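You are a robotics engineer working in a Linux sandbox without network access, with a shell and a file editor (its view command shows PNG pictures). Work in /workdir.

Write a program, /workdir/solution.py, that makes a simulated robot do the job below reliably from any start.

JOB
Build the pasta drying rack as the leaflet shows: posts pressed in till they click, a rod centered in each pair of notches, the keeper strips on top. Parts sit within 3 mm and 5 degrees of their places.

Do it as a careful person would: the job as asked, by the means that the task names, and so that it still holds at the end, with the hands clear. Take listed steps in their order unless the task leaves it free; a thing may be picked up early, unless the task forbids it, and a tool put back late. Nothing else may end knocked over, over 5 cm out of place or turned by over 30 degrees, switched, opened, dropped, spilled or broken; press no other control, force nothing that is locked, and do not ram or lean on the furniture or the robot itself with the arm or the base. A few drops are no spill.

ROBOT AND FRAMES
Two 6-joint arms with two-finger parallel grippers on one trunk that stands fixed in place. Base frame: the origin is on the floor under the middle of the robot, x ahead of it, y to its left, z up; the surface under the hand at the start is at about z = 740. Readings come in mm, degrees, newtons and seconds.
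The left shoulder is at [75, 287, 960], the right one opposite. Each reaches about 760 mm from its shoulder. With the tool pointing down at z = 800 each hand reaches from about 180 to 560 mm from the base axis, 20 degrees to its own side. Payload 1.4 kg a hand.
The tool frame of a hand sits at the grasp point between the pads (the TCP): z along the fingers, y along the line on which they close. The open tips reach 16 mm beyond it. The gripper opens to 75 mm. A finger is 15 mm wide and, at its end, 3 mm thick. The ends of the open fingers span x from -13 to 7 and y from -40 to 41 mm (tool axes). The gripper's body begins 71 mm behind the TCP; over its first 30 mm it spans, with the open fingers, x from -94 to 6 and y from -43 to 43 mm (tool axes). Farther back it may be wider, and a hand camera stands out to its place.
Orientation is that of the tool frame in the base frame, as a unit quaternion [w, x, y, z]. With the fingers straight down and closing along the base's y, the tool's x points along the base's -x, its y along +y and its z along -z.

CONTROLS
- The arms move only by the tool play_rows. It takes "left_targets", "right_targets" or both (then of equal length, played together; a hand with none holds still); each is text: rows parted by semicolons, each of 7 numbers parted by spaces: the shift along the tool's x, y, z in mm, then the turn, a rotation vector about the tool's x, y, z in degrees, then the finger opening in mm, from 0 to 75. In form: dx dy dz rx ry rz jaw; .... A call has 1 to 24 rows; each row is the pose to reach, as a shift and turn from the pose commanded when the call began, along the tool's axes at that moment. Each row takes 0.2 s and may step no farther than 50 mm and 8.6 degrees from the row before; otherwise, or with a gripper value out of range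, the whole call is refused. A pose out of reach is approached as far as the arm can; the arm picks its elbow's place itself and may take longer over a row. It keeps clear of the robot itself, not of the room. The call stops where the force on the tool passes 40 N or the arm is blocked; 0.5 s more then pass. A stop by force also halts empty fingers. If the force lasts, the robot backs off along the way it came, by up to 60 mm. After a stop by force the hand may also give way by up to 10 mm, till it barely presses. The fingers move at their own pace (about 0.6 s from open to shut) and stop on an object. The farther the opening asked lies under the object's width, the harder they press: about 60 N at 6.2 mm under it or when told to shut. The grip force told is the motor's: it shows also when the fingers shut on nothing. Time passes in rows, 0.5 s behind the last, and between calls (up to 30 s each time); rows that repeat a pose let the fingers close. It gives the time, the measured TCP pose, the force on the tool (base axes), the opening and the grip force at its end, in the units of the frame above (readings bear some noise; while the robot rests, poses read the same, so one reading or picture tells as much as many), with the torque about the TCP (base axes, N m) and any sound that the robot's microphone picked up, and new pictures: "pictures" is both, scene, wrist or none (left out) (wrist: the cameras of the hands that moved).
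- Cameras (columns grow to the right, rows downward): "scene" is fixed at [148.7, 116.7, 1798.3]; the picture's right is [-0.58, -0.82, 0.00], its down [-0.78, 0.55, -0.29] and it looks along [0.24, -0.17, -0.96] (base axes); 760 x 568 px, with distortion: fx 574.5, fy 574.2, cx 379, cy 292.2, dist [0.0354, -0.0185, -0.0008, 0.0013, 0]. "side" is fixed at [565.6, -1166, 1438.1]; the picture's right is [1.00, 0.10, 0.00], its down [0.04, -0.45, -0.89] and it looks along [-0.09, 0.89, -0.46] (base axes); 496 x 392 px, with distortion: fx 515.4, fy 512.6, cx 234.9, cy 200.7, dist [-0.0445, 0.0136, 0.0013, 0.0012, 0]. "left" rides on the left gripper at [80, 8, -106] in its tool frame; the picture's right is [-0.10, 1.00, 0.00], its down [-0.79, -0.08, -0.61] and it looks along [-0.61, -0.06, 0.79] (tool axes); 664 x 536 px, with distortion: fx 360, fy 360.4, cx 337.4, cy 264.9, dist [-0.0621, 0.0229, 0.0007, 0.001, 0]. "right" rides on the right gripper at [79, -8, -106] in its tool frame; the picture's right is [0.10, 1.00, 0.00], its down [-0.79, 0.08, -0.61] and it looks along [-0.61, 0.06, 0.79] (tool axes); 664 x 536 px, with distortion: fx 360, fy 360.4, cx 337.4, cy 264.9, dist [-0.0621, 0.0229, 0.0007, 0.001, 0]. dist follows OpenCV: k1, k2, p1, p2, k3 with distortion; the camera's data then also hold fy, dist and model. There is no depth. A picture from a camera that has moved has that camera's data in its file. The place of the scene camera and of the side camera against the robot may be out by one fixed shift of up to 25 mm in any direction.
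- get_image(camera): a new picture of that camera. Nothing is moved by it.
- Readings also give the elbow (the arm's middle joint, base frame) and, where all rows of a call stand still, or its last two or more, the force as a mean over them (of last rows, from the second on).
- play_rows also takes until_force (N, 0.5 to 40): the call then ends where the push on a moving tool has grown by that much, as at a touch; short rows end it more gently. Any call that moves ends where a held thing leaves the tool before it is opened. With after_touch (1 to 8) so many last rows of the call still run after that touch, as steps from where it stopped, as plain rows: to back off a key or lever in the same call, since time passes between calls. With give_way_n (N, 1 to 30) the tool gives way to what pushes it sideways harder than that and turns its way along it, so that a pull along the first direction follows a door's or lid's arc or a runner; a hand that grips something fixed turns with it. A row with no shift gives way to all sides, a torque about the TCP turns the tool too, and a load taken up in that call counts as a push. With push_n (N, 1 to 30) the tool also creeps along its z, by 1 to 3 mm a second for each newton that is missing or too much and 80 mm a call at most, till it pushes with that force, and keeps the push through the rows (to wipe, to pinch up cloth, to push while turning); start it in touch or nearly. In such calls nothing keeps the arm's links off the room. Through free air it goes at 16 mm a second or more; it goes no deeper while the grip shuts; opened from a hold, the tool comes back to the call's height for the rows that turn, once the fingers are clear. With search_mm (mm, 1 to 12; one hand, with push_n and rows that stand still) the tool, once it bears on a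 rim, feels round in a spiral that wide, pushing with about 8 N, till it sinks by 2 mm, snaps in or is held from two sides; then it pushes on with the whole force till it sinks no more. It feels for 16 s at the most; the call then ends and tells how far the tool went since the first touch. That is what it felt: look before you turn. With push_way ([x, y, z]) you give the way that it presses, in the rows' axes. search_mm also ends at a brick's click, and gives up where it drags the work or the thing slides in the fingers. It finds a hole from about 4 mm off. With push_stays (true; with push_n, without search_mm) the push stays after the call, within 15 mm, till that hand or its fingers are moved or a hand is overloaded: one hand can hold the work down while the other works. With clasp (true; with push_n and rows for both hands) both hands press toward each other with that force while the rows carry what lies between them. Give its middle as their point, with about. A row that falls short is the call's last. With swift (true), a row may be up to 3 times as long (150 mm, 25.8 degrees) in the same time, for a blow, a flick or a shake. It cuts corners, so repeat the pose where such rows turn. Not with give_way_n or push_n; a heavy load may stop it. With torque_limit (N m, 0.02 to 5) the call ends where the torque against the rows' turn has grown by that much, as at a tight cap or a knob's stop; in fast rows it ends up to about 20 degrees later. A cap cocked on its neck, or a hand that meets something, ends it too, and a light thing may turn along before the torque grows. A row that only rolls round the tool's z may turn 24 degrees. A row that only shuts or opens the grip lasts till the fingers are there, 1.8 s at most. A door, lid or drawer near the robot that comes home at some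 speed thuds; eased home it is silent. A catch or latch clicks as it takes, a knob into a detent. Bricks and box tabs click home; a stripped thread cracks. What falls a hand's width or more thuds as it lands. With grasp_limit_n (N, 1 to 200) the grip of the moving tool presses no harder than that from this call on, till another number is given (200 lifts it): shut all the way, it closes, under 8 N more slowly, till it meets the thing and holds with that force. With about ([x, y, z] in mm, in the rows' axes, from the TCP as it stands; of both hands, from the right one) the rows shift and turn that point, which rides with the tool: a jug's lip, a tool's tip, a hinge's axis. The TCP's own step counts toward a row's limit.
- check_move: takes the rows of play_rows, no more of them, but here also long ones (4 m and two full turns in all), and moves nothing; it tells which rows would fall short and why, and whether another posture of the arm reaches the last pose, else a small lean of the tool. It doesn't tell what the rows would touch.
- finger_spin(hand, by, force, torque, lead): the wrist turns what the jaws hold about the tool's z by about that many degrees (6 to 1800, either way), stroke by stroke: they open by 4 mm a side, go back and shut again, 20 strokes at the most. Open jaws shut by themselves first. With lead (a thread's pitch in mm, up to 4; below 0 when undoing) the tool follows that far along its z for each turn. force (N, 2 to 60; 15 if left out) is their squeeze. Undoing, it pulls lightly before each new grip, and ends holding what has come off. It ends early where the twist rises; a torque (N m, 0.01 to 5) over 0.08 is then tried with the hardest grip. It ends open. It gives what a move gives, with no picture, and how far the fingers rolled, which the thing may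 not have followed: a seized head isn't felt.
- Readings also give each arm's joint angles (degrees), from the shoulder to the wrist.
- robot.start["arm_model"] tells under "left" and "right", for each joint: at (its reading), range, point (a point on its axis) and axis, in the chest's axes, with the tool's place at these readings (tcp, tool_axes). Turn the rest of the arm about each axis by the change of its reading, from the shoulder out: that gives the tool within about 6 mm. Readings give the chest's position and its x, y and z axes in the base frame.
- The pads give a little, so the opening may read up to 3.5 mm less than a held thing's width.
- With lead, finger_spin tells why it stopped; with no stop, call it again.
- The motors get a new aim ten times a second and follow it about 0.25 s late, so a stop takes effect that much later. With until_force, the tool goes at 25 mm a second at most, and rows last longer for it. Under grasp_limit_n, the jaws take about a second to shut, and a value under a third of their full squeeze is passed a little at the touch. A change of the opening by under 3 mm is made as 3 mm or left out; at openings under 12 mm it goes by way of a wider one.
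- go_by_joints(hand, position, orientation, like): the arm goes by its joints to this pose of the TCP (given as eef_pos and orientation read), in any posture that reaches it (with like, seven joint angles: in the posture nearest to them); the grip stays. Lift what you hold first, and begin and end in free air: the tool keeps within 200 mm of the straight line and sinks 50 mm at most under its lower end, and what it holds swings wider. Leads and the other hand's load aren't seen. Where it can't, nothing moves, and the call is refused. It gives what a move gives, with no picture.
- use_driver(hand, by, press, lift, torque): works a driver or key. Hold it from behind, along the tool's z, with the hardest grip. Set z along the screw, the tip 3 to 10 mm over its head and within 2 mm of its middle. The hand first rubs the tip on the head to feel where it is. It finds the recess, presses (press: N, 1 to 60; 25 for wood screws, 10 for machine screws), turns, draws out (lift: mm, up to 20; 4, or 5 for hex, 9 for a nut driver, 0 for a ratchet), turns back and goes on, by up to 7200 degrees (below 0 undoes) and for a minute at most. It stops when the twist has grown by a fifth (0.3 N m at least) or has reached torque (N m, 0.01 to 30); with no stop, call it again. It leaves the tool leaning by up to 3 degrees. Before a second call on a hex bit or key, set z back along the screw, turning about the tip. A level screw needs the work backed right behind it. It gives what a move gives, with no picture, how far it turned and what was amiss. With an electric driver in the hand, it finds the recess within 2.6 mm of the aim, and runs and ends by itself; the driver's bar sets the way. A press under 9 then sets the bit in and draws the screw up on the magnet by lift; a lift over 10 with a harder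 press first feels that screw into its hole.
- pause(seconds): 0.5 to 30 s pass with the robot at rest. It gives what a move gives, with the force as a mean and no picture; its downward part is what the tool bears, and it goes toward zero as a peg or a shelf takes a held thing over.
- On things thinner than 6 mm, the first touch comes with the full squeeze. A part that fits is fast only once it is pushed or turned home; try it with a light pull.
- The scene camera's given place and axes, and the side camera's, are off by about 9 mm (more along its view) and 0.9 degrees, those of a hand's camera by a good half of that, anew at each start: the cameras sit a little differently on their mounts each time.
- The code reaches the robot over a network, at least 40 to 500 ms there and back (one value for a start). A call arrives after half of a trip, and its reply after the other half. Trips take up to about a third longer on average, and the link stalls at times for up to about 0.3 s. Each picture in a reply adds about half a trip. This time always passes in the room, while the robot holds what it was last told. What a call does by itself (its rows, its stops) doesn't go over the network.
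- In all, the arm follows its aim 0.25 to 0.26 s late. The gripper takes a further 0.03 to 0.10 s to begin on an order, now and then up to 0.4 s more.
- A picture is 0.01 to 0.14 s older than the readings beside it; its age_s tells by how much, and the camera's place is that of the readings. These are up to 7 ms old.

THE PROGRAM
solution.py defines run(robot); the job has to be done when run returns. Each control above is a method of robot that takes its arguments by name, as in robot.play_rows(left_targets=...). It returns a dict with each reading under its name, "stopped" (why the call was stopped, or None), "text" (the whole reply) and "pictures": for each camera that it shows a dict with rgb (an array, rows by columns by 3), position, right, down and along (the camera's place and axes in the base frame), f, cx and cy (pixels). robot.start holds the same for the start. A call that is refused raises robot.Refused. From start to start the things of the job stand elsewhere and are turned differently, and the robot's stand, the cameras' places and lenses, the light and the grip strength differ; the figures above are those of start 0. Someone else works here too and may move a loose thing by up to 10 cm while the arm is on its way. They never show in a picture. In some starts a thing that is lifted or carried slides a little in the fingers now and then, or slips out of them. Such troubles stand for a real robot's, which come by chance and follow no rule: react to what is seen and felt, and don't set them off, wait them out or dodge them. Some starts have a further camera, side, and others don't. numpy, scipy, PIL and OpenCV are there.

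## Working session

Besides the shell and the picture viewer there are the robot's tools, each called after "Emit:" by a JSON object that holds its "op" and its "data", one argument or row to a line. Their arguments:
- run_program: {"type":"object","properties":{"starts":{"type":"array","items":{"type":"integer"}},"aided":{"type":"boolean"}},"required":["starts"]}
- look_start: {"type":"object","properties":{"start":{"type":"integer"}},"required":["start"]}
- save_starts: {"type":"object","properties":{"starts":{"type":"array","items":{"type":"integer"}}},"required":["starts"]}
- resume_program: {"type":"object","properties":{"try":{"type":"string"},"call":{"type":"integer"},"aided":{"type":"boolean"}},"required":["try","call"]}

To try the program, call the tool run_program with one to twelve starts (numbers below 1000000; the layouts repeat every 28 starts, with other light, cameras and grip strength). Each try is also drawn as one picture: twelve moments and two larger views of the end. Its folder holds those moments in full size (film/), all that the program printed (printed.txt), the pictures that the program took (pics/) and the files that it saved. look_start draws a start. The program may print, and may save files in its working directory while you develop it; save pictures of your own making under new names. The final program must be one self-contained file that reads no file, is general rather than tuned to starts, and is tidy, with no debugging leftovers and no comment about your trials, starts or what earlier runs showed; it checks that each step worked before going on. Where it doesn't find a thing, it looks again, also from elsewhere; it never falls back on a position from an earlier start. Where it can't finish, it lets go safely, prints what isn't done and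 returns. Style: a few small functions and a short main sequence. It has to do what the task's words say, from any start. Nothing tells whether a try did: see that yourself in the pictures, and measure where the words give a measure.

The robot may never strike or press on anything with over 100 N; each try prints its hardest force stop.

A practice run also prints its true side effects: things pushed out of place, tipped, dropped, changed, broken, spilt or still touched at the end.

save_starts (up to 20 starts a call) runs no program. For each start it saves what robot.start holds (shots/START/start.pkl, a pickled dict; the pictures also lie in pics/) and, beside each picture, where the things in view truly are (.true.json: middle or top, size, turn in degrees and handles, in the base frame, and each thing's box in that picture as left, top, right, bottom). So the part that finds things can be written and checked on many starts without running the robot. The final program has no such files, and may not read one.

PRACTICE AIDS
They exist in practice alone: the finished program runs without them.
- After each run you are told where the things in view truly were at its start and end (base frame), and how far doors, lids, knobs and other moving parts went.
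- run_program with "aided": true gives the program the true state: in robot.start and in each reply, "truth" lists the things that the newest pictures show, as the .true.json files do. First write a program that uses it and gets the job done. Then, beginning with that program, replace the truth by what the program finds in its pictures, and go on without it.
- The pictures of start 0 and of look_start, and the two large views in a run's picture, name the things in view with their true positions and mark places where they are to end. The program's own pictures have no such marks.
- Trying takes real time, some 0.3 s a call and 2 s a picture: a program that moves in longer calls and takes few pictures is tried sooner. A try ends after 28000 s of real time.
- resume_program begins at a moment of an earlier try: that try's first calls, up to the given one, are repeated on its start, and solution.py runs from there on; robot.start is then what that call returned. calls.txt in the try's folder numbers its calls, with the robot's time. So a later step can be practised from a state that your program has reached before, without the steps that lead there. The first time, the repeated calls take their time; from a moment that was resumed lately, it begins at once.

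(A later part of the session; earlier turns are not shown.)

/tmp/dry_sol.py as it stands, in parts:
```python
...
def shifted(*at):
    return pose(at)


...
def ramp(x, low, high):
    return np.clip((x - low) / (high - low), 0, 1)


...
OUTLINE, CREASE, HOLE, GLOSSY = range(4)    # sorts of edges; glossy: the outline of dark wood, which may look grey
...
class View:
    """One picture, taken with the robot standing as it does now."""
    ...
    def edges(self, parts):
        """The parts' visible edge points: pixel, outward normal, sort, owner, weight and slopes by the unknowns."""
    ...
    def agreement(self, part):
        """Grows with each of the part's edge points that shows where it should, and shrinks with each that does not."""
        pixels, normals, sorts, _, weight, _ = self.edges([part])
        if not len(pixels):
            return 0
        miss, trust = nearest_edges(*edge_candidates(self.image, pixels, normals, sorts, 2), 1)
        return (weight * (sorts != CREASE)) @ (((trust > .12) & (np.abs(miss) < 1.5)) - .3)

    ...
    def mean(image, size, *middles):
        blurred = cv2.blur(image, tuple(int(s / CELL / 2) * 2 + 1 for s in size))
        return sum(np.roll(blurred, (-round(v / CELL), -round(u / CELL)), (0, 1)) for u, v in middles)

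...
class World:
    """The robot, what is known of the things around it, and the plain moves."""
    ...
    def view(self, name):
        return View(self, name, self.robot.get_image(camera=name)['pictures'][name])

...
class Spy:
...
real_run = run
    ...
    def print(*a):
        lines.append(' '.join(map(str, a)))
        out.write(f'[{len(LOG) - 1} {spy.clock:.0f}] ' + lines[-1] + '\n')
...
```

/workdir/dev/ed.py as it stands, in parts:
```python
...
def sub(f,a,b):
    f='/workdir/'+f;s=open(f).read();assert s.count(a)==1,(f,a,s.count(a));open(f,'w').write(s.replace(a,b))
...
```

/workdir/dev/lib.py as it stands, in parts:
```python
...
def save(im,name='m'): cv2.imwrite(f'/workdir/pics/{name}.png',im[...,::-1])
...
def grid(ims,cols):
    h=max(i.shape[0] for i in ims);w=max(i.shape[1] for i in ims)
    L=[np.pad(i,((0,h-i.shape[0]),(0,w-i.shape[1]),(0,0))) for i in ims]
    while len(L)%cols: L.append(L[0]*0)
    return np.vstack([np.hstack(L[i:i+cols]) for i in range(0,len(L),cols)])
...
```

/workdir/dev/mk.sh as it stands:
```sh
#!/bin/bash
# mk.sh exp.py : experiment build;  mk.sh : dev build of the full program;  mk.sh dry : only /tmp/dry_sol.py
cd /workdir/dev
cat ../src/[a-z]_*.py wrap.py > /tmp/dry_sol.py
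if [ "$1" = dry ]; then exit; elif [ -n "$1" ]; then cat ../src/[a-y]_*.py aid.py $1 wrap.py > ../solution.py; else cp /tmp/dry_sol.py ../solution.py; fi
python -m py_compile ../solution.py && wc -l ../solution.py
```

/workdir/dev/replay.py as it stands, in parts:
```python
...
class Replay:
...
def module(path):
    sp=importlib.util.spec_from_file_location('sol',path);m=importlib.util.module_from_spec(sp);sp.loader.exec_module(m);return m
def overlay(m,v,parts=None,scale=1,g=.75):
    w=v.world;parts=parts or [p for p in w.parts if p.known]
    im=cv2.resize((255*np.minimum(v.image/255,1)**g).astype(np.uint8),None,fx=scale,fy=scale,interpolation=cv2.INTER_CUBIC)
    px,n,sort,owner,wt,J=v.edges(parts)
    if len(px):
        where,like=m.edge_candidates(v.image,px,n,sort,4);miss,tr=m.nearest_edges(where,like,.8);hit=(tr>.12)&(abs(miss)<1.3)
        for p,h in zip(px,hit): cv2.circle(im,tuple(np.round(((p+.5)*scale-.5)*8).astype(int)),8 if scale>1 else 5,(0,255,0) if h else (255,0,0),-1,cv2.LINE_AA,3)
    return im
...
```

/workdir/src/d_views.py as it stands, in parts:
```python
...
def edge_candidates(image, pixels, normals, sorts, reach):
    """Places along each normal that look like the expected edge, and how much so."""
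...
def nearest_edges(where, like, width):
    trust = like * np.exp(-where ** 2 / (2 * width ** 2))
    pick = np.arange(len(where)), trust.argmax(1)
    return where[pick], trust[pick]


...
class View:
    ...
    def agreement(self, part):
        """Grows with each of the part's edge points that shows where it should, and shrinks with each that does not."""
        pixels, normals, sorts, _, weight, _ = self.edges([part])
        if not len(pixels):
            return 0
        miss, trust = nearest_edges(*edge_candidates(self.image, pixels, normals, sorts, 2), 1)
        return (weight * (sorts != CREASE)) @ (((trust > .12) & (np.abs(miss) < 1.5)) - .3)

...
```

```bash
cd /workdir/src; cat h_looking.py h_skills.py
```

```text
# ---------------------------------------------------------------- looking

NUDGE = np.array([1, 1, 0, 0, 0, .3])       # how a thing that stands on the table may shift


def viewpoints(arm, target, distances):
    """Random postures in which the hand's camera has the target in the middle above the fingers."""
    n = 4000
    heading, down, roll = RANDOM.uniform((-180, 15, -180), (180, 90, 180), (n, 3)).T
    tools = np.tile(np.eye(4), (n, 1, 1))
    sight = Rotation.from_euler('ZYZ', np.c_[heading, 90 + down, roll], degrees=True)
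    tools[:, :3, :3] = (sight * Rotation.from_euler('y', 16, degrees=True)).as_matrix()
    eyes = target - sight.apply(Z) * RANDOM.uniform(*distances, (n, 1))
    tools[:, :3, 3] = eyes - tools[:, :3, :3] @ arm.camera.local[:3, 3]
    postures = arm.posture(tools)
    return postures[leeway(postures) > 10]


def watch(world, arm, points, others=(), distances=(180, 450), anew=0):
    """Bring the arm to where its camera sees the points, well clear of these postures of the other arm.

    With anew, the posture differs by at least that much from the present one.
    """
    other, solids, parts = world.other(arm), world.solids(), [part for part in world.parts if part.known]
    busy = other.all_balls(others) if len(others) else other.all_balls()
    postures = np.r_[[arm.joints], viewpoints(arm, points.mean(0), distances)]
    cameras = arm.shoulder.local @ link_poses(postures)[6] @ arm.camera.local
    local = apply(inv(cameras), points)
    right, down = np.moveaxis(local[..., :2] / np.maximum(local[..., 2:], 1), -1, 0)
    framed = (np.abs(right) < .82) & (down > -.68) & (down < np.maximum(-.17, np.abs(right) - .55))
    way = norm((postures - arm.joints) * STRIDE, axis=1)
    costs = norm(local, axis=2).mean(1) / 100 + way / 150 + .7 * (way > 0) + strain(postures) / 3 + 20 * (way < anew)
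    best, least = None, np.inf
    for k in np.argsort(costs + 12 * (1 - framed.mean(1)))[:1500]:
        if costs[k] + 12 * (1 - framed[k].mean()) < least and world.clearance(arm, postures[k], solids, 75, partner=busy)[0] > 30:
            seen = framed[k] & in_sight(points, cameras[k, :3, 3], busy, parts)
            if costs[k] + 12 * (1 - seen.mean()) < least:
                best, least = k, costs[k] + 12 * (1 - seen.mean())
    print('  watch', arm.name, best, round(least, 1))  # DEV
    if best != 0:
        goal = arm.rest if best is None else postures[best]
        if world.clearance(arm, goal)[0] < 10:
            world.travel(other, other.rest)
        arm.opening = 75
        world.travel(arm, goal)


def confirm(world, part, cameras, doubt, about=np.zeros(3)):
    """Whether pictures show the part and the rack where they are thought to be, if need be after allowing for more doubt."""
    views, parts = [world.view(name) for name in cameras], world.known()
    rack = [other is not part and world.base in (other, other.parent) for other in parts]
    for times in (1, 2, 0):
        counts = [tally * [1, enough] for tally, enough in (view.fit(parts) for view in views)]
        tally = np.sum(counts, 0)
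        shown, stands = [seen >= .6 * due - 10 for due, seen in (tally[parts.index(part)], tally[rack].sum(0))]
        print('  confirm', part.kind, cameras, np.round(counts)[:, parts.index(part)].astype(int).tolist(), tally[rack].sum(0).round())  # DEV
        if shown and stands:
            break
        part.blur(np.multiply(doubt, times * (not shown)), about)
        world.base.blur(5 * NUDGE * times * (not stands))
    if not stands:
        world.base.lose()
    elif shown and 'scene' in cameras:
        world.overviews[1:] = world.overviews[1:][-15:] + [views[cameras.index('scene')].picture['rgb']]
    return shown


def rest(world):
    for arm in sorted(world.arms.values(), key=lambda arm: -arm.pose()[2, 3]):
        if np.abs(arm.joints - arm.rest).max() > 5:
            world.travel(arm, arm.rest)


def scan(world, view):
    """Correct the estimate by a picture, and look in it for all that is missing; tells whether the picture fitted."""
    fitted = bool(world.known()) and view.fit(world.known(), .7)[1]
    for kind in ('base', 'holder', 'post', 'rail', 'strip', 'rod'):
        all(part.known or find(view, part) for part in world.of_kind(kind))
    return fitted


def search(world, near):
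    """Look for all that is missing, from above and then from close by, beginning near this place."""
    rest(world)
    scan(world, world.view('scene'))
    spots = itertools.product(*[np.linspace(low + 70, high - 150, n) for low, high, n in zip(*world.table, (3, 6))])
    for spot in sorted(spots, key=lambda spot: norm(spot - near[:2]))[:12]:
        if world.known() == world.parts:
            break
        arm = world.arms['left' if spot[1] > 0 else 'right']
        arm = world.other(arm) if arm.held else arm
        watch(world, arm, np.r_[spot, TABLE + 30] + 130 * np.array([Y, -Y, X / 3, -X / 3]), distances=(300, 450), anew=20)
        scan(world, world.view(arm.name))


def review(world):
    """Look from above whether the loose things still lie where they did, and find those that do not."""
    rest(world)
    parts = world.known()
    for part, (due, seen) in zip(parts, world.view('scene').fit(parts)[0]):
        if seen < .55 * due - 10 and part.seat is None and part.parent not in world.arms.values():
            print('  gone', part.kind, round(due), round(seen))  # DEV
            part.lose()
    missing = [part for part in world.parts if not part.known]
    if missing:
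        search(world, missing[0].pose()[:3, 3])


def calibrate(world, arm, middle):
    """Learn an arm's errors from five views that agree. Two views that do not fit cast doubt on those before them."""
    fitted = []
    for x, y in ((-60, 60), (-60, 130), (-150, 0), (0, 280), (-60, 200)) * 3:
        watch(world, arm, middle[None] + (x, y * arm.side, 35), distances=(230, 380), anew=70)
        fitted.append(scan(world, world.view(arm.name)))
        print('  calibrate', fitted, arm.errors[:6])  # DEV
        if sum(fitted) == 5:
            break
        if fitted.count(False) == 2:
            world.estimate.forget(np.r_[arm.index, arm.shoulder.index, arm.camera.index])
            fitted = []
    world.travel(arm, arm.rest)


def survey(world):
    """Move the arms aside, find everything, and learn the arms' errors from views of it."""
    world.fixtures['unseen'] = np.eye(4), (170, -1500, 0), (1500, 1500, TABLE + 265)
    for arm in world.arms.values():
        world.follow({arm: [arm.joints - [0, 22, 0, 0, 0, 0]]})
    rest(world)
    overview = world.view('scene')
    world.overviews.append(overview.picture['rgb'])
    scan(world, overview)
    find_fixtures(overview)
    if all(part.known for part in [world.base, *world.of_kind('post')]):
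        del world.fixtures['unseen']
    middle = world.base.pose()[:3, 3] if world.base.known else np.r_[world.table.mean(0), TABLE]
    for arm in world.arms.values():
        calibrate(world, arm, middle)
    find_fixtures(overview)
    if world.known() != world.parts:
        search(world, middle - 300 * X)
    world.fixtures.pop('unseen', None)
    rods, T = cradle(world)
    for x in (-75, 75) if rods else ():
        world.fixtures['batten', x] = T, (x - 12, -165, -CRADLE), (x + 12, 165, -4)


# ---------------------------------------------------------------- picking and placing

# For each kind of part, in its own axes: how far above its seat it begins to go in, the points that do, the points to
# watch meanwhile, and how it may lie in its seat.
Fit = namedtuple('Fit', 'entry ends sights looseness')
FITS = {'post': Fit(TENON, [(-TENON, 0, 0)], [(2, 0, 0), (30, 0, 0), (90, 0, 0)], (1.5, .2, .2, 0, 1, 1)),
        'rail': Fit(PIN, [(-SPAN, 0, 0), (SPAN, 0, 0)], [(-SPAN, 0, 40), (SPAN, 0, 40), (0, 0, 40)], (.5, .5, .5, .5, .1, .1)),
        'rod': Fit(12, [(-GAUGE, 0, 0), (GAUGE, 0, 0)], [(-110, 0, 8), (110, 0, 8)], (2, .4, .4, 0, .2, .2)),
        'strip': Fit(PIN - 22, [(-SPAN, 0, 0), (SPAN, 0, 0)], [(-SPAN, 0, 22), (SPAN, 0, 22), (0, 0, 22)], (.5, .5, .5, .5, .1, .1))}
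HOVER = 25                                  # a part is brought to this far above its entry


def tool_for(arm, goal):
    """The pose of the tool that brings what it holds to the goal."""
    return goal @ inv(arm.held.local)


def misfit(part, T):
    """How far the part's ends are from where they would be in this pose: to the side, and in height."""
    ends = FITS[part.kind].ends
    miss = min((apply(part.pose(), ends) - apply(T, ends[::way]) for way in (1, -1)), key=norm)
    return norm(miss[:, :2], axis=1).max(), miss[:, 2].max()


def sits(world, part, seat):
    T = world.base.pose() @ seat
    aside, height = misfit(part, T)
    upright = part.kind == 'rod' or part.pose()[2, :3] @ T[2, :3] > .997
    print('  sits', part.kind, round(aside, 2), round(height, 2), upright)  # DEV
    return part.known and upright and aside < (2.2 if part.kind == 'rod' else 4.5) and abs(height) < (5 if part.kind == 'post' and not part.clicked else 2.2)


def grasp(world, plan):
    arm, part = plan.arm, plan.part

    def tool(back):
        return part.pose() @ plan.spin @ plan.hold @ shifted(0, 0, -back)

    width, arm.opening = jaws_for(part.kind, plan.hold)
    part.setbacks += 1
    world.travel(arm, arm.posture(tool(BACK_OFF[part.kind])))
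    if not confirm(world, part, (arm.name, 'scene'), [5, 5, 5, 2, 2, 2]):
        part.lose()
        raise Trouble(f'a {part.kind} is not where it was')
    for back in (28, 18, 0):
        world.aim(arm, tool(back))
    if norm(offset(tool(0), arm.pose())[:3]) > 2:
        world.aim(arm, tool(0))
    print('  grasp miss', offset(tool(0), arm.pose()))  # DEV
    if norm(offset(tool(0), arm.pose())[1:3]) < 5:
        world.jaws(arm, 0)
    print('  shut', offset(tool(0), arm.pose()), arm.width)  # DEV
    if not -4.5 < arm.width - width < 2:
        let_go(world, arm, part)
        part.blur([3, 3, 3, 2, 2, 2])
        raise Trouble(f'missed a {part.kind}')
    part.setbacks -= 1


def pick(world, plan):
    arm, part = plan.arm, plan.part
    grasp(world, plan)
    meant = arm.pose() @ inv(plan.hold)
    miss, across = offset(meant, part.pose() @ plan.spin), np.abs(plan.hold[:3, 1])
    part.put(meant @ pose(miss[:3] * (1 - across), miss[3:] * across), np.r_[1 - .7 * across, 0, 0, 0], arm)
    part.blur(np.r_[0, 0, 0, .3 + .2 * across], inv(part.local)[:3, 3])
    arm.held, part.seat, part.fallen = part, None, False
    world.glide(arm, raised(arm.pose(), LIFT), 70)
    inspect(world, arm, .2, (arm.name, 'scene'))


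def let_go(world, arm, part):
    arm.held, arm.bias = None, np.zeros(6)
    world.jaws(arm, jaws_for(part.kind, inv(part.pose()) @ arm.pose())[1])
    world.glide(arm, arm.pose() @ shifted(0, 0, -BACK_OFF[part.kind]), 70)


def inspect(world, arm, share, cameras=None):
    """See how the part lies in the hand, allowing for that share of a slide."""
    part = arm.held
    grip = inv(part.local)[:3, 3]
    if part.kind == 'post' and arm.width < 15 and grip[0] < BARREL:     # it has slid till the fingers hold its pin
        part.local, share = part.local @ shifted(grip[0] - BARREL - PIN / 2, 0, 0), 2
        grip = inv(part.local)[:3, 3]
    across = np.abs(part.local[1, :3]) > .7
    slide = np.r_[np.where(across, .3, (6, 4, 4)), np.where(across, 3, .3)]
    part.blur(np.maximum(share * slide, [slide[0] / 3, 0, 0, 0, 0, 0]), grip)
    shown = confirm(world, part, cameras or (world.other(arm).name, arm.name, 'scene'), slide, grip)
    print('  in hand', inv(part.local)[:3, 3], inv(part.local)[:3, 2], arm.width)  # DEV
    if not world.base.known:
        raise Trouble('the base has moved')
    return shown


def insert(world, arm, goal):
    """Lower the part into its seat; the goal is given in the base's axes."""
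    part, entry = arm.held, FITS[arm.held.kind].entry

    def place(height=0):
        return shifted(*aside, height) @ world.base.pose() @ goal

    def lower(height, speed):
        world.glide(arm, shifted(0, 0, height - (part.pose() - place())[2, 3]) @ arm.pose(), speed)
        print('  down', height, np.round(misfit(part, place()), 2), arm.force)  # DEV
        return misfit(part, place())[1] < max(height, 0) + 5.5

    aside = np.zeros(2)
    world.travel(arm, arm.posture(tool_for(arm, place(entry + HOVER))))
    for attempt in range(10):
        world.base.blur(NUDGE * (3 if attempt else .5))
        inspect(world, arm, .5 if attempt else .15)
        aside = RANDOM.normal(0, .2 * attempt, 2) * (part.kind != 'rod')
        for height in (15, *(9, 4) * 4):
            world.aim(arm, tool_for(arm, place(entry + height)), apply(part.local, FITS[part.kind].ends))
            off = misfit(part, place())[0]
            if height == 4 and off < 1.3 or height == 9 and off > 6:
                break
        print('  over', np.round(misfit(part, place()), 2), offset(place(), part.pose())[3:])  # DEV
        if off < 3 and lower(entry - 9, 25) and lower(-1.5, 35) and inspect(world, arm, .1):
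            if max(misfit(part, world.base.pose() @ goal)) < {'post': 5, 'rod': 1.6}.get(part.kind, 4):
                return
        lower(entry + 18, 60)
    raise Trouble(f'a {part.kind} does not go in')


def install(world, plan, seat):
    """Carry the part to its seat, with the other hand looking on, and see that it sits."""
    arm, part, eye = plan.arm, plan.part, world.other(plan.arm)
    goal = inv(world.base.pose()) @ plan.goal
    watch(world, eye, apply(world.base.pose() @ seat, FITS[part.kind].sights), plan.postures)
    if not arm.held:
        pick(world, plan)
    insert(world, arm, goal)
    along = offset(world.base.pose() @ goal, part.pose())[0] * (part.kind in ('post', 'rod'))
    part.put(world.base.pose() @ goal @ shifted(along, 0, 0), FITS[part.kind].looseness, world.base)
    let_go(world, arm, part)
    if not confirm(world, part, (eye.name, arm.name, 'scene'), [5, 5, 5, 0, 3, 3]):
        part.lose()
    if not sits(world, part, seat):
        raise Trouble(f'a {part.kind} does not sit right')
    part.seat = seat


def press(world, post):
    """Take the post from above and press it in, harder and harder, till it clicks."""
    if post.clicked:
        return
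    plans = [plan_grip(world, arm, post, (178, 170), post.pose(), True) for arm in world.arms.values()]
    if not any(plans):
        raise Trouble('no way to press a post')
    plan = min(filter(None, plans), key=lambda plan: plan.cost)
    arm, eye = plan.arm, world.other(plan.arm)
    watch(world, eye, apply(post.pose(), FITS['post'].sights), plan.postures)
    grasp(world, plan)
    clicks, posture = world.clicks, arm.joints
    print('press', arm.name, round(plan.cost, 1), utmost(posture), plan.hold[:3, 2])  # DEV
    try:
        for force in np.linspace(0, min(38, 1.2 * utmost(posture)), 7)[1:]:
            world.follow({arm: [posture] * 3}, [force - 3, force, force])
            print('  press', force, arm.force, world.clicks, (arm.pose() - arm.shoulder.local @ link_poses(posture)[6])[:3, 3])  # DEV
            if world.clicks > clicks:
                break
        world.follow({arm: [posture] * 3}, [force / 2, 0, 0])
    finally:
        post.clicked = world.clicks > sum(other.clicked for other in world.of_kind('post'))
        post.put(post.pose() @ shifted(offset(post.local, post.seat)[0] * post.clicked, 0, 0), (.5, .2, .2, 0, .5, .5), world.base)
        world.base.blur(NUDGE)
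        let_go(world, arm, post)
    confirm(world, post, (eye.name, arm.name, 'scene'), [3, 1, 1, 0, 1, 1])
    print('  pressed', offset(world.base.pose() @ post.seat, post.pose()))  # DEV
    if not post.clicked:
        raise Trouble('a post does not click')


def lay_down(world, plan):
    arm, part = plan.arm, plan.part
    if world.clearance(arm, plan.postures, [], cargo=False).min() < 25:
        world.travel(world.other(arm), world.other(arm).rest)
    if not arm.held:
        pick(world, plan)
    world.travel(arm, arm.posture(tool_for(arm, shifted(0, 0, 30) @ plan.goal)))
    inspect(world, arm, .2, (arm.name, 'scene'))
    world.aim(arm, tool_for(arm, shifted(0, 0, 12) @ plan.goal))
    world.glide(arm, tool_for(arm, shifted(0, 0, -2) @ plan.goal), 30)
    miss = offset(plan.goal, part.pose())
    part.put(plan.goal @ pose(miss[:3] * [1, 1, 0], miss[3:] * Z), [1.5, 1.5, .5, .3, .2, .5])
    let_go(world, arm, part)
    if not confirm(world, part, (arm.name, 'scene'), [5, 5, 2, 1, 1, 3]):
        part.lose()
```

```bash
cd /workdir/src; cat i_building.py z_main.py; cat ../dev/axial.py ../dev/wrap.py ../dev/lost.py
```

```text
# ---------------------------------------------------------------- making room and building

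def loose(world, *kinds):
    return [part for part in world.parts if part.kind in kinds and part.known and part.seat is None]


def empty_seats(world, kind):
    return [seat for seat in SEATS[kind] if not any(part.seat is seat for part in world.parts)]


def resting_places(world, part, reserved=()):
    """Poses where a part may lie for a while: on the free table, or for a rail across the rods."""
    balls, solids = part.shape.balls(), world.solids([part, 'table']) + BODY + list(reserved)
    n = 3000
    places = np.tile(np.eye(4), (n, 1, 1))
    places[:, :3, :3] = Rotation.from_euler('z', RANDOM.uniform(0, 180, (n, 1)), degrees=True).as_matrix()
    places[:, :2, 3] = RANDOM.uniform(world.table[0], (600, world.table[1, 1]), (n, 2))
    places[:, 2, 3] = TABLE + part.shape.solids[:, 5].max()
    middles = apply(places, balls[:, :3])
    on_table = ((middles[..., :2] > world.table[0] + 25) & (middles[..., :2] < world.table[1] - 25)).all((1, 2))
    places = list(places[on_table][gaps(middles[on_table], solids).min(1) > 38][:25])
    rods, T = cradle(world)
    if part.kind == 'rail' and len(rods) == 9:
        across = [T @ pose((x, 0, 17), 90 * Z) for x in (-70, -35, 0, 35, 70)]
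        others = world.solids([part, 'table', *rods, ('batten', -75), ('batten', 75)])
        places = [T for T in across if gaps(apply(T, balls[:, :3]), others).min() > 35] + places[:5]
    return places


def set_aside(world, part, onward, reserved=(), limit=np.inf):
    """Move a part to a place from which it can be taken on to one of the onward poses, at a cost within the limit."""
    if part.kind == 'post':
        places = {k: world.base.pose() @ seat for k, seat in enumerate(empty_seats(world, 'post'))}
    else:
        places = dict(enumerate(resting_places(world, part, reserved)))
    hover = TENON + HOVER if part.kind == 'post' else 30
    while places:
        plan = best_plan(world, [part], alike(part.kind, list(places.values())), hover)
        if plan is None:
            break
        k = min(places, key=lambda k: norm(places[k][:3, 3] - plan.goal[:3, 3]))
        double = copy.copy(part)
        double.local, double.parent, part.known = places.pop(k), None, False
        fits = len(onward) and best_plan(world, [double], onward, FITS[part.kind].entry + HOVER)
        part.known = True
        if not len(onward) or fits and fits.cost < limit:
            print('aside', part.kind, plan.arm.name, round(plan.cost, 1), plan.goal[:3, 3], round(fits.cost, 1) if len(onward) else '')  # DEV
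            install(world, plan, empty_seats(world, 'post')[k]) if part.kind == 'post' else lay_down(world, plan)
            part.seat = None
            return True
    return False


def fill(world, kind, seat):
    """Put a part into this seat; where no one grasp does that well, by way of a stop in between."""
    T = world.base.pose() @ seat
    goals, parts = alike(kind, T), loose(world, kind)
    first = [part for part in parts if any(arm.held is part for arm in world.arms.values())]
    first = first or [part for part in parts if part.fallen or part.parent is world.base or norm(part.pose()[:3, 3] - T[:3, 3]) < 60]
    parts = first[:1] or sorted(parts, key=lambda part: part.pose()[0, 3])[:4]
    plan = best_plan(world, parts, goals, FITS[kind].entry + HOVER)
    cost = plan.cost if plan else np.inf
    if cost > 14 and any(set_aside(world, part, goals, limit=cost - 8) for part in parts):
        plan = best_plan(world, loose(world, kind), goals, FITS[kind].entry + HOVER)
    if plan is None:
        raise Trouble(f'no way to bring a {kind} to its place')
    print('fill', kind, seat[:2, 3], plan.arm.name, round(plan.cost, 1), plan.hold[:3, 3], plan.hold[:3, 2], 't', world.robot.clock)  # DEV
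    install(world, plan, seat)


def berth(world):
    """The place for the base that the hands reach well and that it can slide to, and the bars in the way."""
    now, bars_ = world.base.pose(), loose(world, 'rail', 'strip')
    corners = np.array([(180, 85, 15), (-180, 85, 15), (-180, -85, 15), (180, -85, 15)])
    outline = np.concatenate([np.linspace(a, b, 20) for a, b in zip(corners, np.roll(corners, 1, 0))])
    goals = np.array([now] + [shifted(x - now[0, 3], y, 0) @ now @ turned(0, 0, turn) for x, y, turn in
                              itertools.product(range(350, int(now[0, 3]), 15), range(-60, 61, 10), range(-15, 16, 5))])
    swept = np.array([apply(between(now, goal, 8), outline) for goal in goals])
    fixed = world.solids([world.base, *world.of_kind('post'), *bars_, 'table', 'leaflet']) + BODY
    room = {bar: gaps(swept, [solid for solid in world.solids() if np.allclose(solid[0], bar.pose())]).min(2) for bar in bars_}
    costs = (np.maximum(0, apply(goals, [(0, -GAUGE, 0)])[:, 0, 0] - 425) / 5 + np.abs(goals[:, 0, 0]) * 8
             + np.abs(goals[:, 1, 3] - now[1, 3]) / 40 + 2 * (np.arange(len(goals)) > 0)
             + np.maximum(0, world.table[0, 0] + 10 - swept[:, -1, :, 0].min(1)) + 40 * np.exp(-gaps(swept, fixed).min((1, 2)) / 4))
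    for bar, gap in room.items():
        if bar.kind == 'strip':
            costs += 8 * (gap.min(1) < 8) + 4 * np.exp(-gap[:, -1] / 25)
    k = costs.argmin()
    print('berth', now[:2, 3], goals[k, :2, 3], turn_of(now)[2], turn_of(goals[k])[2], costs[k], costs[0], world.table.ravel())  # DEV
    return (goals[k], [bar for bar in bars_ if room[bar][k].min() < (8 if bar.kind == 'strip' else 50)]) if k else (None, [])


def pull(world, goal):
    """Slide the base to the goal, with a hand low on each of its two posts."""
    posts = sorted((post for post in world.of_kind('post') if post.seat is not None), key=lambda post: -post.pose()[1, 3])
    plans = [plan_grip(world, arm, post, (50, 70, 90, 110), goal @ post.local) for arm, post in zip(world.arms.values(), posts)]
    if not all(plans):
        raise Trouble('no way to take hold of the base')
    print('pull', [(round(p.cost, 1), p.hold[:3, 3].round(), p.hold[:3, 2].round(2)) for p in plans])  # DEV
    rest(world)
    gripping, before = [], world.base.pose()
    try:
        for plan in plans:
            grasp(world, plan)
            gripping.append(plan)
        grips = {arm: inv(before) @ arm.pose() for arm in world.arms.values()}
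        steps = int(norm(offset(before, goal)[:3]) / 20) + 2
        for way in np.r_[between(before, goal, 3 * steps), [goal] * 3].reshape(-1, 3, 4, 4):
            world.follow({arm: arm.posture(way @ grip) for arm, grip in grips.items()}, 2)
            for arm, grip in grips.items():
                arm.bias += .6 * (arm.posture(way[-1] @ grip) - arm.joints)
            world.base.put(way[-1], 8 * NUDGE + [0, 0, .2, .1, .1, 0])
            print('  pulling', [(arm.pose() - way[-1] @ grip)[:3, 3] for arm, grip in grips.items()])  # DEV
    finally:
        for plan in gripping:
            plan.arm.bias = np.zeros(6)
        world.follow({arm: [arm.joints] * 2 for arm in world.arms.values()})
        for plan in gripping:
            let_go(world, plan.arm, plan.part)
    for part, cameras in ((world.base, ('scene', 'left', 'right')), *zip(posts, (['left'], ['right']))):
        if not confirm(world, part, cameras, 10 * NUDGE if part is world.base else [3, 0, 0, 0, 1, 1]):
            part.lose()
    print('pulled', offset(goal, world.base.pose()))  # DEV


def bring_base_near(world):
    """The top of the rack is within reach only if the base stands near."""
    review(world)
    goal, in_the_way = berth(world)
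    if goal is not None:
        reserved = [(T, (-180, -85, 0), (180, 85, 30), False) for T in between(world.base.pose(), goal, 3)]
        for bar in sorted(in_the_way, key=lambda bar: bar.kind):
            if not set_aside(world, bar, alike(bar.kind, goal @ SEATS[bar.kind]), reserved):
                raise Trouble(f'no place to set a {bar.kind} aside')
        pull(world, goal)


def recover(world):
    """After a step that failed: find out what the hands hold and where everything is."""
    for arm in world.arms.values():
        if arm.held and arm.width < EMPTY:
            arm.held.lose()
            arm.held.fallen, arm.held = True, None
    if world.known() != world.parts:
        review(world)
    for part in world.parts:
        if part.seat is not None and not sits(world, part, part.seat):
            part.seat = None


def persist(world, step, *arguments, tries=6):
    """Try a step till it works; tells whether it did."""
    for attempt in range(tries):
        try:
            if attempt or world.known() != world.parts:
                recover(world)
            step(world, *arguments)
            return True
        except (Trouble, world.robot.Refused) as trouble:
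            print(f'{step.__name__}: {trouble}')
    return False


def audit(world, kind):
    """Look from both hands whether the parts of this kind still sit in their places, and closely where that is in doubt."""
    seated = [part for part in world.of_kind(kind) if part.seat is not None]
    for part in seated:
        part.blur(np.divide(FITS[kind].looseness, 2))
    for arm in world.arms.values():
        watch(world, arm, apply(world.base.pose(), [(x * arm.side, y, RAIL_LEVEL) for x in (0, SPAN) for y in (-110, 110)]))
        parts = world.known()
        for part, (due, seen) in zip(parts, world.view(arm.name).fit(parts)[0]):
            if part in seated and seen < .5 * due - 10:
                print('  audit', part.kind, round(due), round(seen))  # DEV
                part.lose()
    for part in [part for part in seated if part.known and not sits(world, part, part.seat)]:
        part.blur(FITS[kind].looseness)
        for arm in world.arms.values():
            watch(world, arm, apply(part.pose(), FITS[kind].sights), anew=30)
            confirm(world, part, [arm.name], FITS[kind].looseness)
    recover(world)


def complete(world, kind):
    """Fill all seats of a kind and see that they are; tells whether that worked."""
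    for _ in range(4):
        filled = [persist(world, fill, kind, seat) for seat in empty_seats(world, kind)]
        if not all(filled) or not all(persist(world, press, post) for post in world.of_kind('post')):
            return False
        persist(world, audit, kind)
        if not empty_seats(world, kind):
            return True
    return False


def put_down(world):
    for arm in world.arms.values():
        if arm.held:
            set_aside(world, arm.held, [])


def withdraw(world):
    """Move the hands clear; what they still hold is first lowered onto whatever lies under it."""
    for arm, part in [(arm, arm.held) for arm in world.arms.values() if arm.held]:
        balls, drops = part.shape.balls(), np.arange(0, 800, 2)
        room = gaps(apply(part.pose(), balls[:, :3]) - drops[:, None, None] * Z, world.solids([part])) - balls[:, 3]
        try:
            world.glide(arm, shifted(0, 0, -drops[(room.min(1) < 0).argmax()]) @ arm.pose(), 40)
        finally:
            part.put(part.pose(), 5)
            let_go(world, arm, part)
    rest(world)


def build(world):
    """The leaflet's steps in their order, as far as they work."""
    for seat in SEATS['post'][:2]:
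        if not persist(world, fill, 'post', seat):
            return
    for post in world.of_kind('post'):
        if post.seat is not None:
            persist(world, press, post, tries=1)
    persist(world, bring_base_near)
    all(complete(world, kind) for kind in SEATS)


def run(robot):
    world = World(robot)
    try:
        survey(world)
        build(world)
    except (Trouble, robot.Refused) as trouble:
        print(trouble)
    persist(world, put_down, tries=3)
    persist(world, withdraw)
    undone = [f'{len(empty_seats(world, kind))} {kind}s to place' for kind in SEATS if empty_seats(world, kind)]
    undone += ['posts to press in'] * (not all(post.clicked for post in world.of_kind('post')))
    print('Not done: ' + ', '.join(undone) if undone else 'The rack is built.')
"""axial.py RUN... : what the lengthwise search says at each confirm of logged tries; also dumps states after losses"""
from lib import *
import replay,sys,time,pickle
new=replay.module('/tmp/dry_sol.py')
for run in sys.argv[1:]:
    r=replay.Replay(run);m=replay.module(r.dir+'/solution.py');m.print=lambda *a,**k:None
    m.View.agreement=new.View.agreement;got=[];view=m.World.view;out=[];T=[0,0]
    def v2(w,n): got.append(view(w,n));return got[-1]
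    m.World.view=v2
    def c2(w,part,cams,*a,c=m.confirm):
        got.clear();ok=c(w,part,cams,*a)
        if part.kind!='base':
            s=new.Estimate.saved(w.estimate);t=time.time();new.realign(part,got);T[0]+=time.time()-t;T[1]+=1;new.Estimate.restore(w.estimate,s)
            M=new.realign.last;k=max((k for k in M if k),key=M.get)
            if M[k]>M[0]-3: out.append(f'{r.i}{part.kind[:2]}{"h" if isinstance(part.parent,m.Arm) else ""}:{k}({M[k]-M[0]:.0f})')
        return ok
    m.confirm=c2
    try: m.real_run(m.Spy(r))
    except replay.End: pass
    print(run,T[1],'%.2fs'%(T[0]/T[1]),*out[:40],flush=True)


# ---- DEV wrapper
import pickle, time, traceback
np.set_printoptions(precision=2, suppress=True, linewidth=200)
LOG = []


class Spy:
    def __init__(self, robot):
        self.r, self.start, self.Refused, self.clock = robot, robot.start, robot.Refused, 0
        LOG.append(('start', {}, robot.start))

    def __getattr__(self, name):
        def call(**kw):
            try:
                r = getattr(self.r, name)(**kw)
            except self.Refused as e:
                LOG.append((name, kw, str(e)))
                raise
            k = dict(r)
            k['pictures'] = {n: dict(p, rgb=cv2.imencode('.png', p['rgb'])[1]) for n, p in r.get('pictures', {}).items()}
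            LOG.append((name, kw, k))
            self.clock = r.get('clock', self.clock)
            return r
        return call


real_run = run


def run(robot):
    global print
    import builtins
    t, spy, out, lines = time.time(), Spy(robot), open('dev.txt', 'w'), []

    def print(*a):
        lines.append(' '.join(map(str, a)))
        out.write(f'[{len(LOG) - 1} {spy.clock:.0f}] ' + lines[-1] + '\n')
    try:
        real_run(spy)
    except Exception:
        print(traceback.format_exc()[-700:])
    finally:
        out.close()
        pickle.dump(LOG, open('log.pkl', 'wb'))
        builtins.print(lines[-1], '| troubles', sum(':' in l for l in lines[:-1]), 'real', round(time.time() - t), 'cpu', round(time.process_time()))
"""lost.py RUN call : the present finder on the state of a logged try at that scene picture"""
from lib import *
import replay,sys,time
run,stop=sys.argv[1],int(sys.argv[2]);new=replay.module('/tmp/dry_sol.py');box={}
def hook(m,v,i,t):
    w=v.world
    if v.camera.parent is None:
        if not hasattr(w,'overviews'): w.overviews=[v.picture['rgb']];box['own']=1
        if box.get('own') and w.known()==w.parts and i<stop and v.picture['rgb'] is not w.overviews[-1]: w.overviews[1:]=w.overviews[1:][-15:]+[v.picture['rgb']]
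        box.setdefault('v',{})[i]=v
    if i>=stop and v.camera.parent is None: raise replay.End
m,w,r=replay.go(run,stop+2,hook)
v=box['v'][max(box['v'])];v.__class__=new.View
print('call',r.i,'missing',[p.kind for p in w.parts if not p.known])
ch=v.changes();t=time.time()
for p in w.parts:
    if not p.known: print(new.find(v,p),p.kind,p.pose()[:3,3],p.pose()[:3,0],round(time.time()-t,1))
print([(t['name'],t['centre'],t.get('turn')) for t in r.L[r.i][2].get('truth',[]) if t['name'].split()[-1] in sys.argv[3:]])
save(np.hstack([replay.overlay(new,v),np.dstack([ch*255]*3).astype(np.uint8)]))
```

```bash
cd /workdir/dev; export PYTHONPATH=$PYTHONPATH:/workdir/dev OMP_NUM_THREADS=1 OPENBLAS_NUM_THREADS=1
sed -i 's/(np.abs(miss) < 1.5)) - .3)/(np.abs(miss) < 1.5)) - .1)/' ../src/d_views.py; ./mk.sh dry
(timeout 550 python axial.py 017_start53 018_start43 > /tmp/a1.txt 2>&1 &) ; timeout 550 python axial.py 017_start46 018_start55 > /tmp/a2.txt 2>&1; sleep 5; cat /tmp/a1.txt /tmp/a2.txt
```

```text
017_start53 114 0.35s 48poh:-20(10) 56poh:-24(10) 72poh:-8(-2)
017_start46 112 0.38s 75poh:-8(6) 94poh:-8(-0) 296poh:-16(4)
018_start55 115 0.37s 77poh:-24(-2) 263poh:-20(3) 528roh:-60(29) 536roh:-60(33) 540roh:-60(52) 548roh:-60(57) 552roh:-60(35) 560roh:-68(29) 565ro:-68(25) 818st:4(-2)
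```

```bash
cat /tmp/a1.txt /tmp/a2.txt; pgrep -af axial
```

```text
017_start53 114 0.35s 48poh:-20(10) 56poh:-24(10) 72poh:-8(-2)
017_start46 112 0.38s 75poh:-8(6) 94poh:-8(-0) 296poh:-16(4)
018_start55 115 0.37s 77poh:-24(-2) 263poh:-20(3) 528roh:-60(29) 536roh:-60(33) 540roh:-60(52) 548roh:-60(57) 552roh:-60(35) 560roh:-68(29) 565ro:-68(25) 818st:4(-2)
```

```bash
cd /workdir/dev; cat replay.py lib.py | head -120
```

```text
"""re-runs a try's own solution on its logged replies; hooks see every fit"""
import importlib.util,os,sys,glob,pickle,cv2,numpy as np
np.set_printoptions(precision=2,suppress=True,linewidth=200)
class End(BaseException): pass
class Replay:
    class Refused(Exception): pass
    def __init__(s,run,stop=None):
        s.dir=glob.glob(f'/workdir/runs/{run}*')[0]
        s.L=pickle.load(open(s.dir+'/log.pkl','rb'));s.start=s.L[0][2];s.i=0;s.stop=stop or len(s.L)
    def __getattr__(s,name):
        def call(**kw):
            s.i+=1
            if s.i>=min(s.stop,len(s.L)): raise End
            n,k,r=s.L[s.i]
            if n!=name: print('DIVERGED at',s.i,n,name);raise End
            if isinstance(r,str): raise s.Refused(r)
            r=dict(r);r['pictures']={c:dict(p,rgb=cv2.imdecode(p['rgb'],1)) for c,p in r['pictures'].items()}
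            return r
        return call
def module(path):
    sp=importlib.util.spec_from_file_location('sol',path);m=importlib.util.module_from_spec(sp);sp.loader.exec_module(m);return m
def overlay(m,v,parts=None,scale=1,g=.75):
    w=v.world;parts=parts or [p for p in w.parts if p.known]
    im=cv2.resize((255*np.minimum(v.image/255,1)**g).astype(np.uint8),None,fx=scale,fy=scale,interpolation=cv2.INTER_CUBIC)
    px,n,sort,owner,wt,J=v.edges(parts)
    if len(px):
        where,like=m.edge_candidates(v.image,px,n,sort,4);miss,tr=m.nearest_edges(where,like,.8);hit=(tr>.12)&(abs(miss)<1.3)
        for p,h in zip(px,hit): cv2.circle(im,tuple(np.round(((p+.5)*scale-.5)*8).astype(int)),8 if scale>1 else 5,(0,255,0) if h else (255,0,0),-1,cv2.LINE_AA,3)
    return im
def go(run,stop=None,hook=None,path=None,quiet=True):
    r=Replay(run,stop);m=module(path or r.dir+'/solution.py');box={}
    init=m.World.__init__
    def init2(s,*a): box['w']=s;init(s,*a)
    m.World.__init__=init2
    fit=m.View.fit
    def fit2(s,*a,**k):
        t=fit(s,*a,**k)
        if hook: hook(m,s,r.i,t)
        return t
    m.View.fit=fit2
    if quiet: m.print=lambda *a,**k:None
    try: m.real_run(m.Spy(r))
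    except End: pass
    except m.Trouble as e: print('Trouble',e)
    return m,box.get('w'),r
import glob,pickle,os
import numpy as np
np.set_printoptions(precision=2,suppress=True,linewidth=200)
for f in sorted(glob.glob('/workdir/src/[a-y]_*.py')): exec(compile(open(f).read(),f,'exec'))
def load(run): return pickle.load(open(glob.glob(f'/workdir/runs/{run}*/log.pkl')[0],'rb'))
def save(im,name='m'): cv2.imwrite(f'/workdir/pics/{name}.png',im[...,::-1])
def shot(s): return pickle.load(open(f'/workdir/shots/{s}/start.pkl','rb'))
def grid(ims,cols):
    h=max(i.shape[0] for i in ims);w=max(i.shape[1] for i in ims)
    L=[np.pad(i,((0,h-i.shape[0]),(0,w-i.shape[1]),(0,0))) for i in ims]
    while len(L)%cols: L.append(L[0]*0)
    return np.vstack([np.hstack(L[i:i+cols]) for i in range(0,len(L),cols)])
def gamma(im,g=.6): return (255*(im/255.)**g).astype(np.uint8)
def pics(run):
    L=load(run);out=[]
    for i,(n,kw,r) in enumerate(L):
        if isinstance(r,dict):
            for c,p in r.get('pictures',{}).items():
                if p['rgb'].ndim<3: p['rgb']=cv2.imdecode(p['rgb'],1)
                out.append((i,c,p))
    return out
```

```bash
cd /workdir/dev; export PYTHONPATH=$PYTHONPATH:/workdir/dev OMP_NUM_THREADS=1 OPENBLAS_NUM_THREADS=1
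cat > ax2.py <<'E'
"""ax2.py RUN call shift : overlays of a part at a confirm, as fitted and shifted"""
from lib import *
import replay,sys
new=replay.module('/tmp/dry_sol.py');run,call,sh=sys.argv[1],int(sys.argv[2]),float(sys.argv[3])
r=replay.Replay(run);m=replay.module(r.dir+'/solution.py');m.print=lambda *a,**k:None
m.View.agreement=new.View.agreement;got=[];view=m.World.view
def v2(w,n): got.append(view(w,n));return got[-1]
m.World.view=v2
def c2(w,part,cams,*a,c=m.confirm):
    got.clear();ok=c(w,part,cams,*a)
    if r.i>=call:
        home=part.local;ims=[]
        for s in (0,sh):
            part.local=home@shifted(s,0,0);print(s,cams,[round(v.agreement(part),1) for v in got])
            for v in got:
                im=replay.overlay(m,v,[part],2);px=v.edges([part])[0]
                c=np.clip((px.mean(0)*2).astype(int) if len(px) else np.array([400,400]),300,np.array(im.shape[1::-1])-300)
                ims.append(im[c[1]-300:c[1]+300,c[0]-300:c[0]+300])
        save(grid(ims,len(got)));raise replay.End
    return ok
m.confirm=c2
try: m.real_run(m.Spy(r))
except replay.End: pass
E
python ax2.py 017_start53 48 -20
```

```text
0 ('right', 'left', 'scene') [0, np.float64(47.7), np.float64(0.1)]
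-20.0 ('right', 'left', 'scene') [0, np.float64(65.4), 0]
```

View /workdir/pics/m.png

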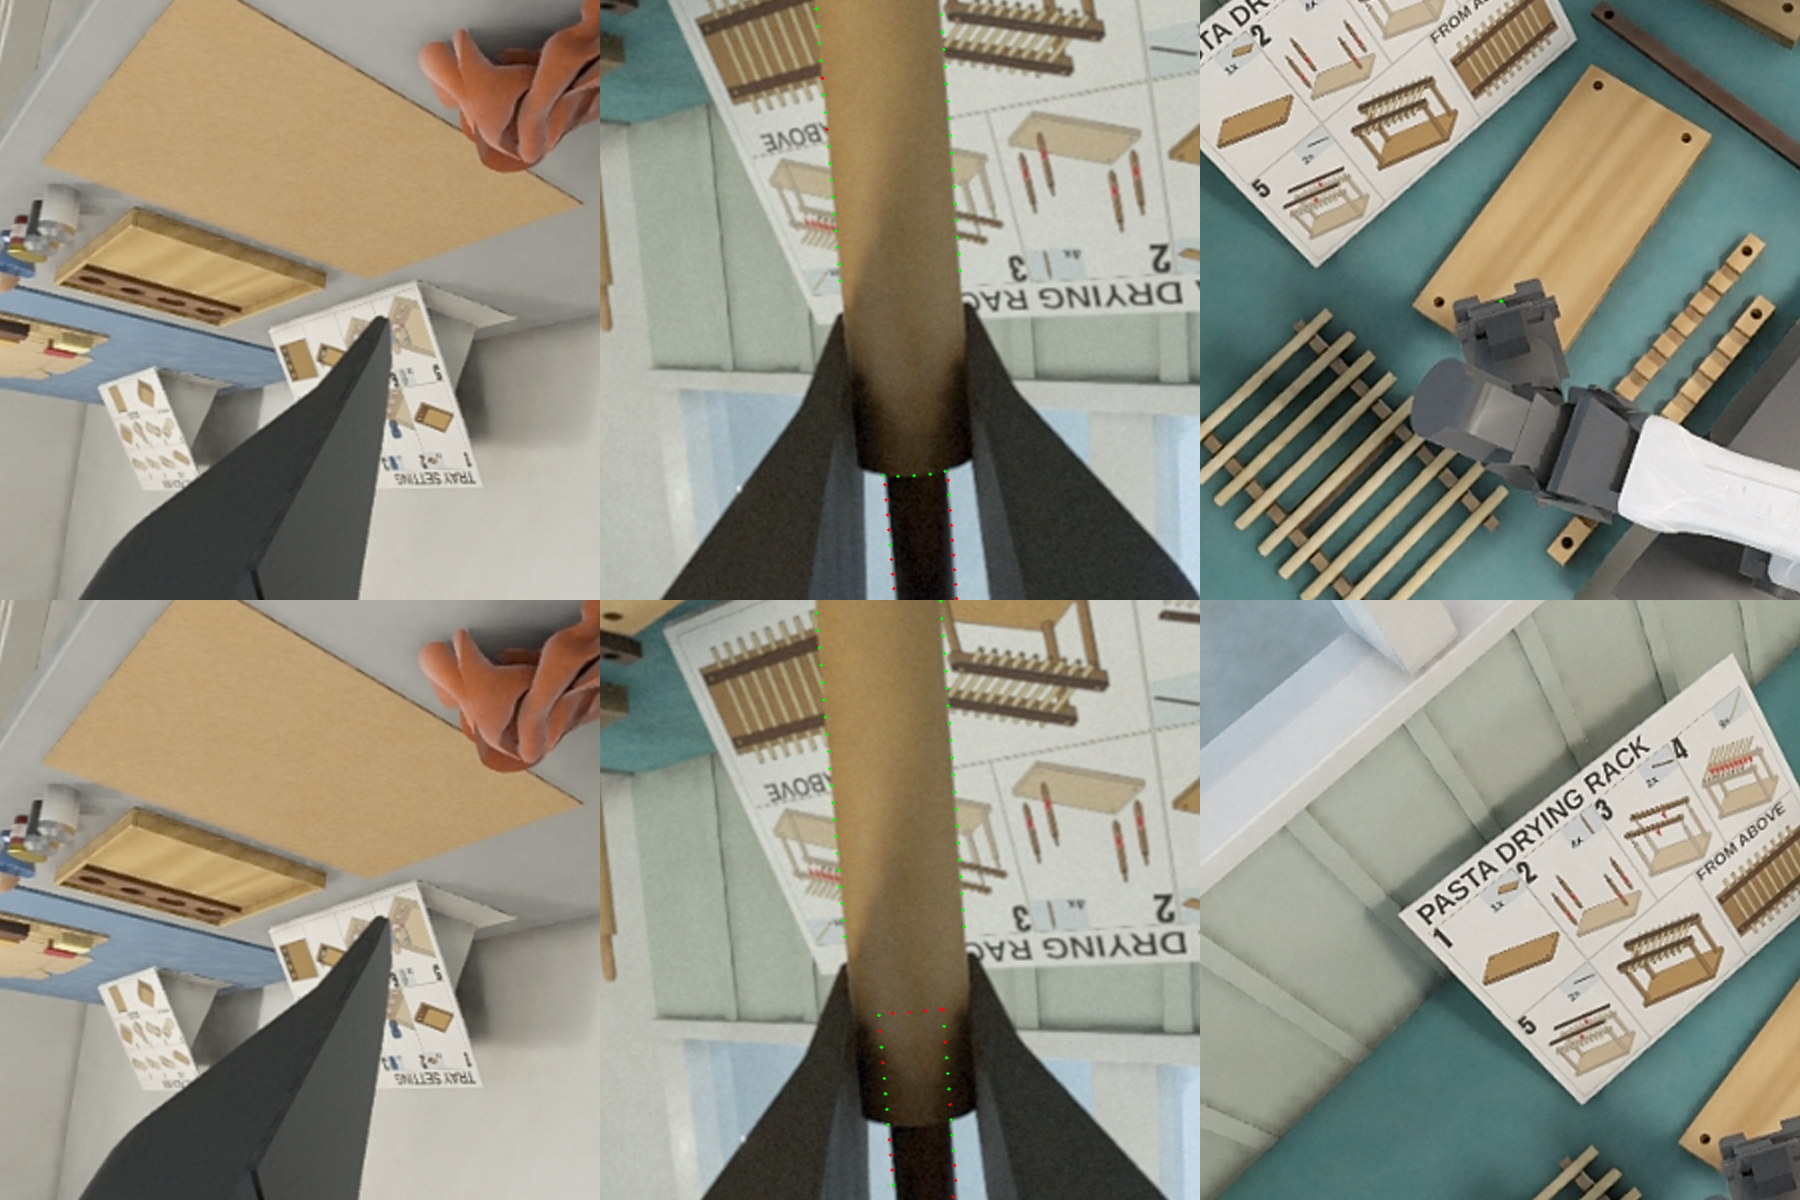

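```bash
cd /workdir/dev; export PYTHONPATH=$PYTHONPATH:/workdir/dev OMP_NUM_THREADS=1 OPENBLAS_NUM_THREADS=1
cat ed.py; python - <<'E'
import os; os.chdir('/workdir')
from ed import *
sub('src/d_views.py','''        miss, trust = nearest_edges(*edge_candidates(self.image, pixels, normals, sorts, 2), 1)
        return (weight * (sorts != CREASE)) @ (((trust > .12) & (np.abs(miss) < 1.5)) - .1)''','''        trust = nearest_edges(*edge_candidates(self.image, pixels, normals, np.where(sorts == OUTLINE, GLOSSY, sorts), 2), 1.2)[1]
        return (weight * (sorts != CREASE)) @ (ramp(trust, .1, .4) - .15)''')
E
./mk.sh dry
sed -i 's/if M\[k\]>M\[0\]-3/if M[k]>M[0]-4/' axial.py
nohup python axial.py 017_start53 018_start43 017_start29 > /tmp/a1.txt 2>&1 &
nohup python axial.py 017_start46 018_start55 017_start47 > /tmp/a2.txt 2>&1 &
sleep 420; cat /tmp/a1.txt /tmp/a2.txt
```

```text
import re
def sub(f,a,b):
    f='/workdir/'+f;s=open(f).read();assert s.count(a)==1,(f,a,s.count(a));open(f,'w').write(s.replace(a,b))
def redef(f,name,new):
    """replace the def (or class) `name` in file f"""
    f='/workdir/'+f;L=open(f).read().split('\n')
    k=[i for i,l in enumerate(L) if re.match(r'\s*(def|class) %s[(:]'%name,l)];assert len(k)==1,(f,name,k);i=k[0]
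    ind=len(L[i])-len(L[i].lstrip());j=i+1
    while j<len(L) and (not L[j].strip() or len(L[j])-len(L[j].lstrip())>ind): j+=1
    while not L[j-1].strip(): j-=1
    L[i:j]=new.strip('\n').split('\n') if new.strip() else [];open(f,'w').write('\n'.join(L))
017_start53 114 0.34s 72poh:-8(-3)
017_start46 112 0.37s 75poh:-8(1) 296poh:-16(-3)
018_start55 115 0.34s 515ro:-8(-3) 528roh:-60(28) 536roh:-60(29) 540roh:-60(49) 548roh:-60(53) 552roh:-68(31) 560roh:-68(32) 565ro:-68(28) 818st:4(-3)
```

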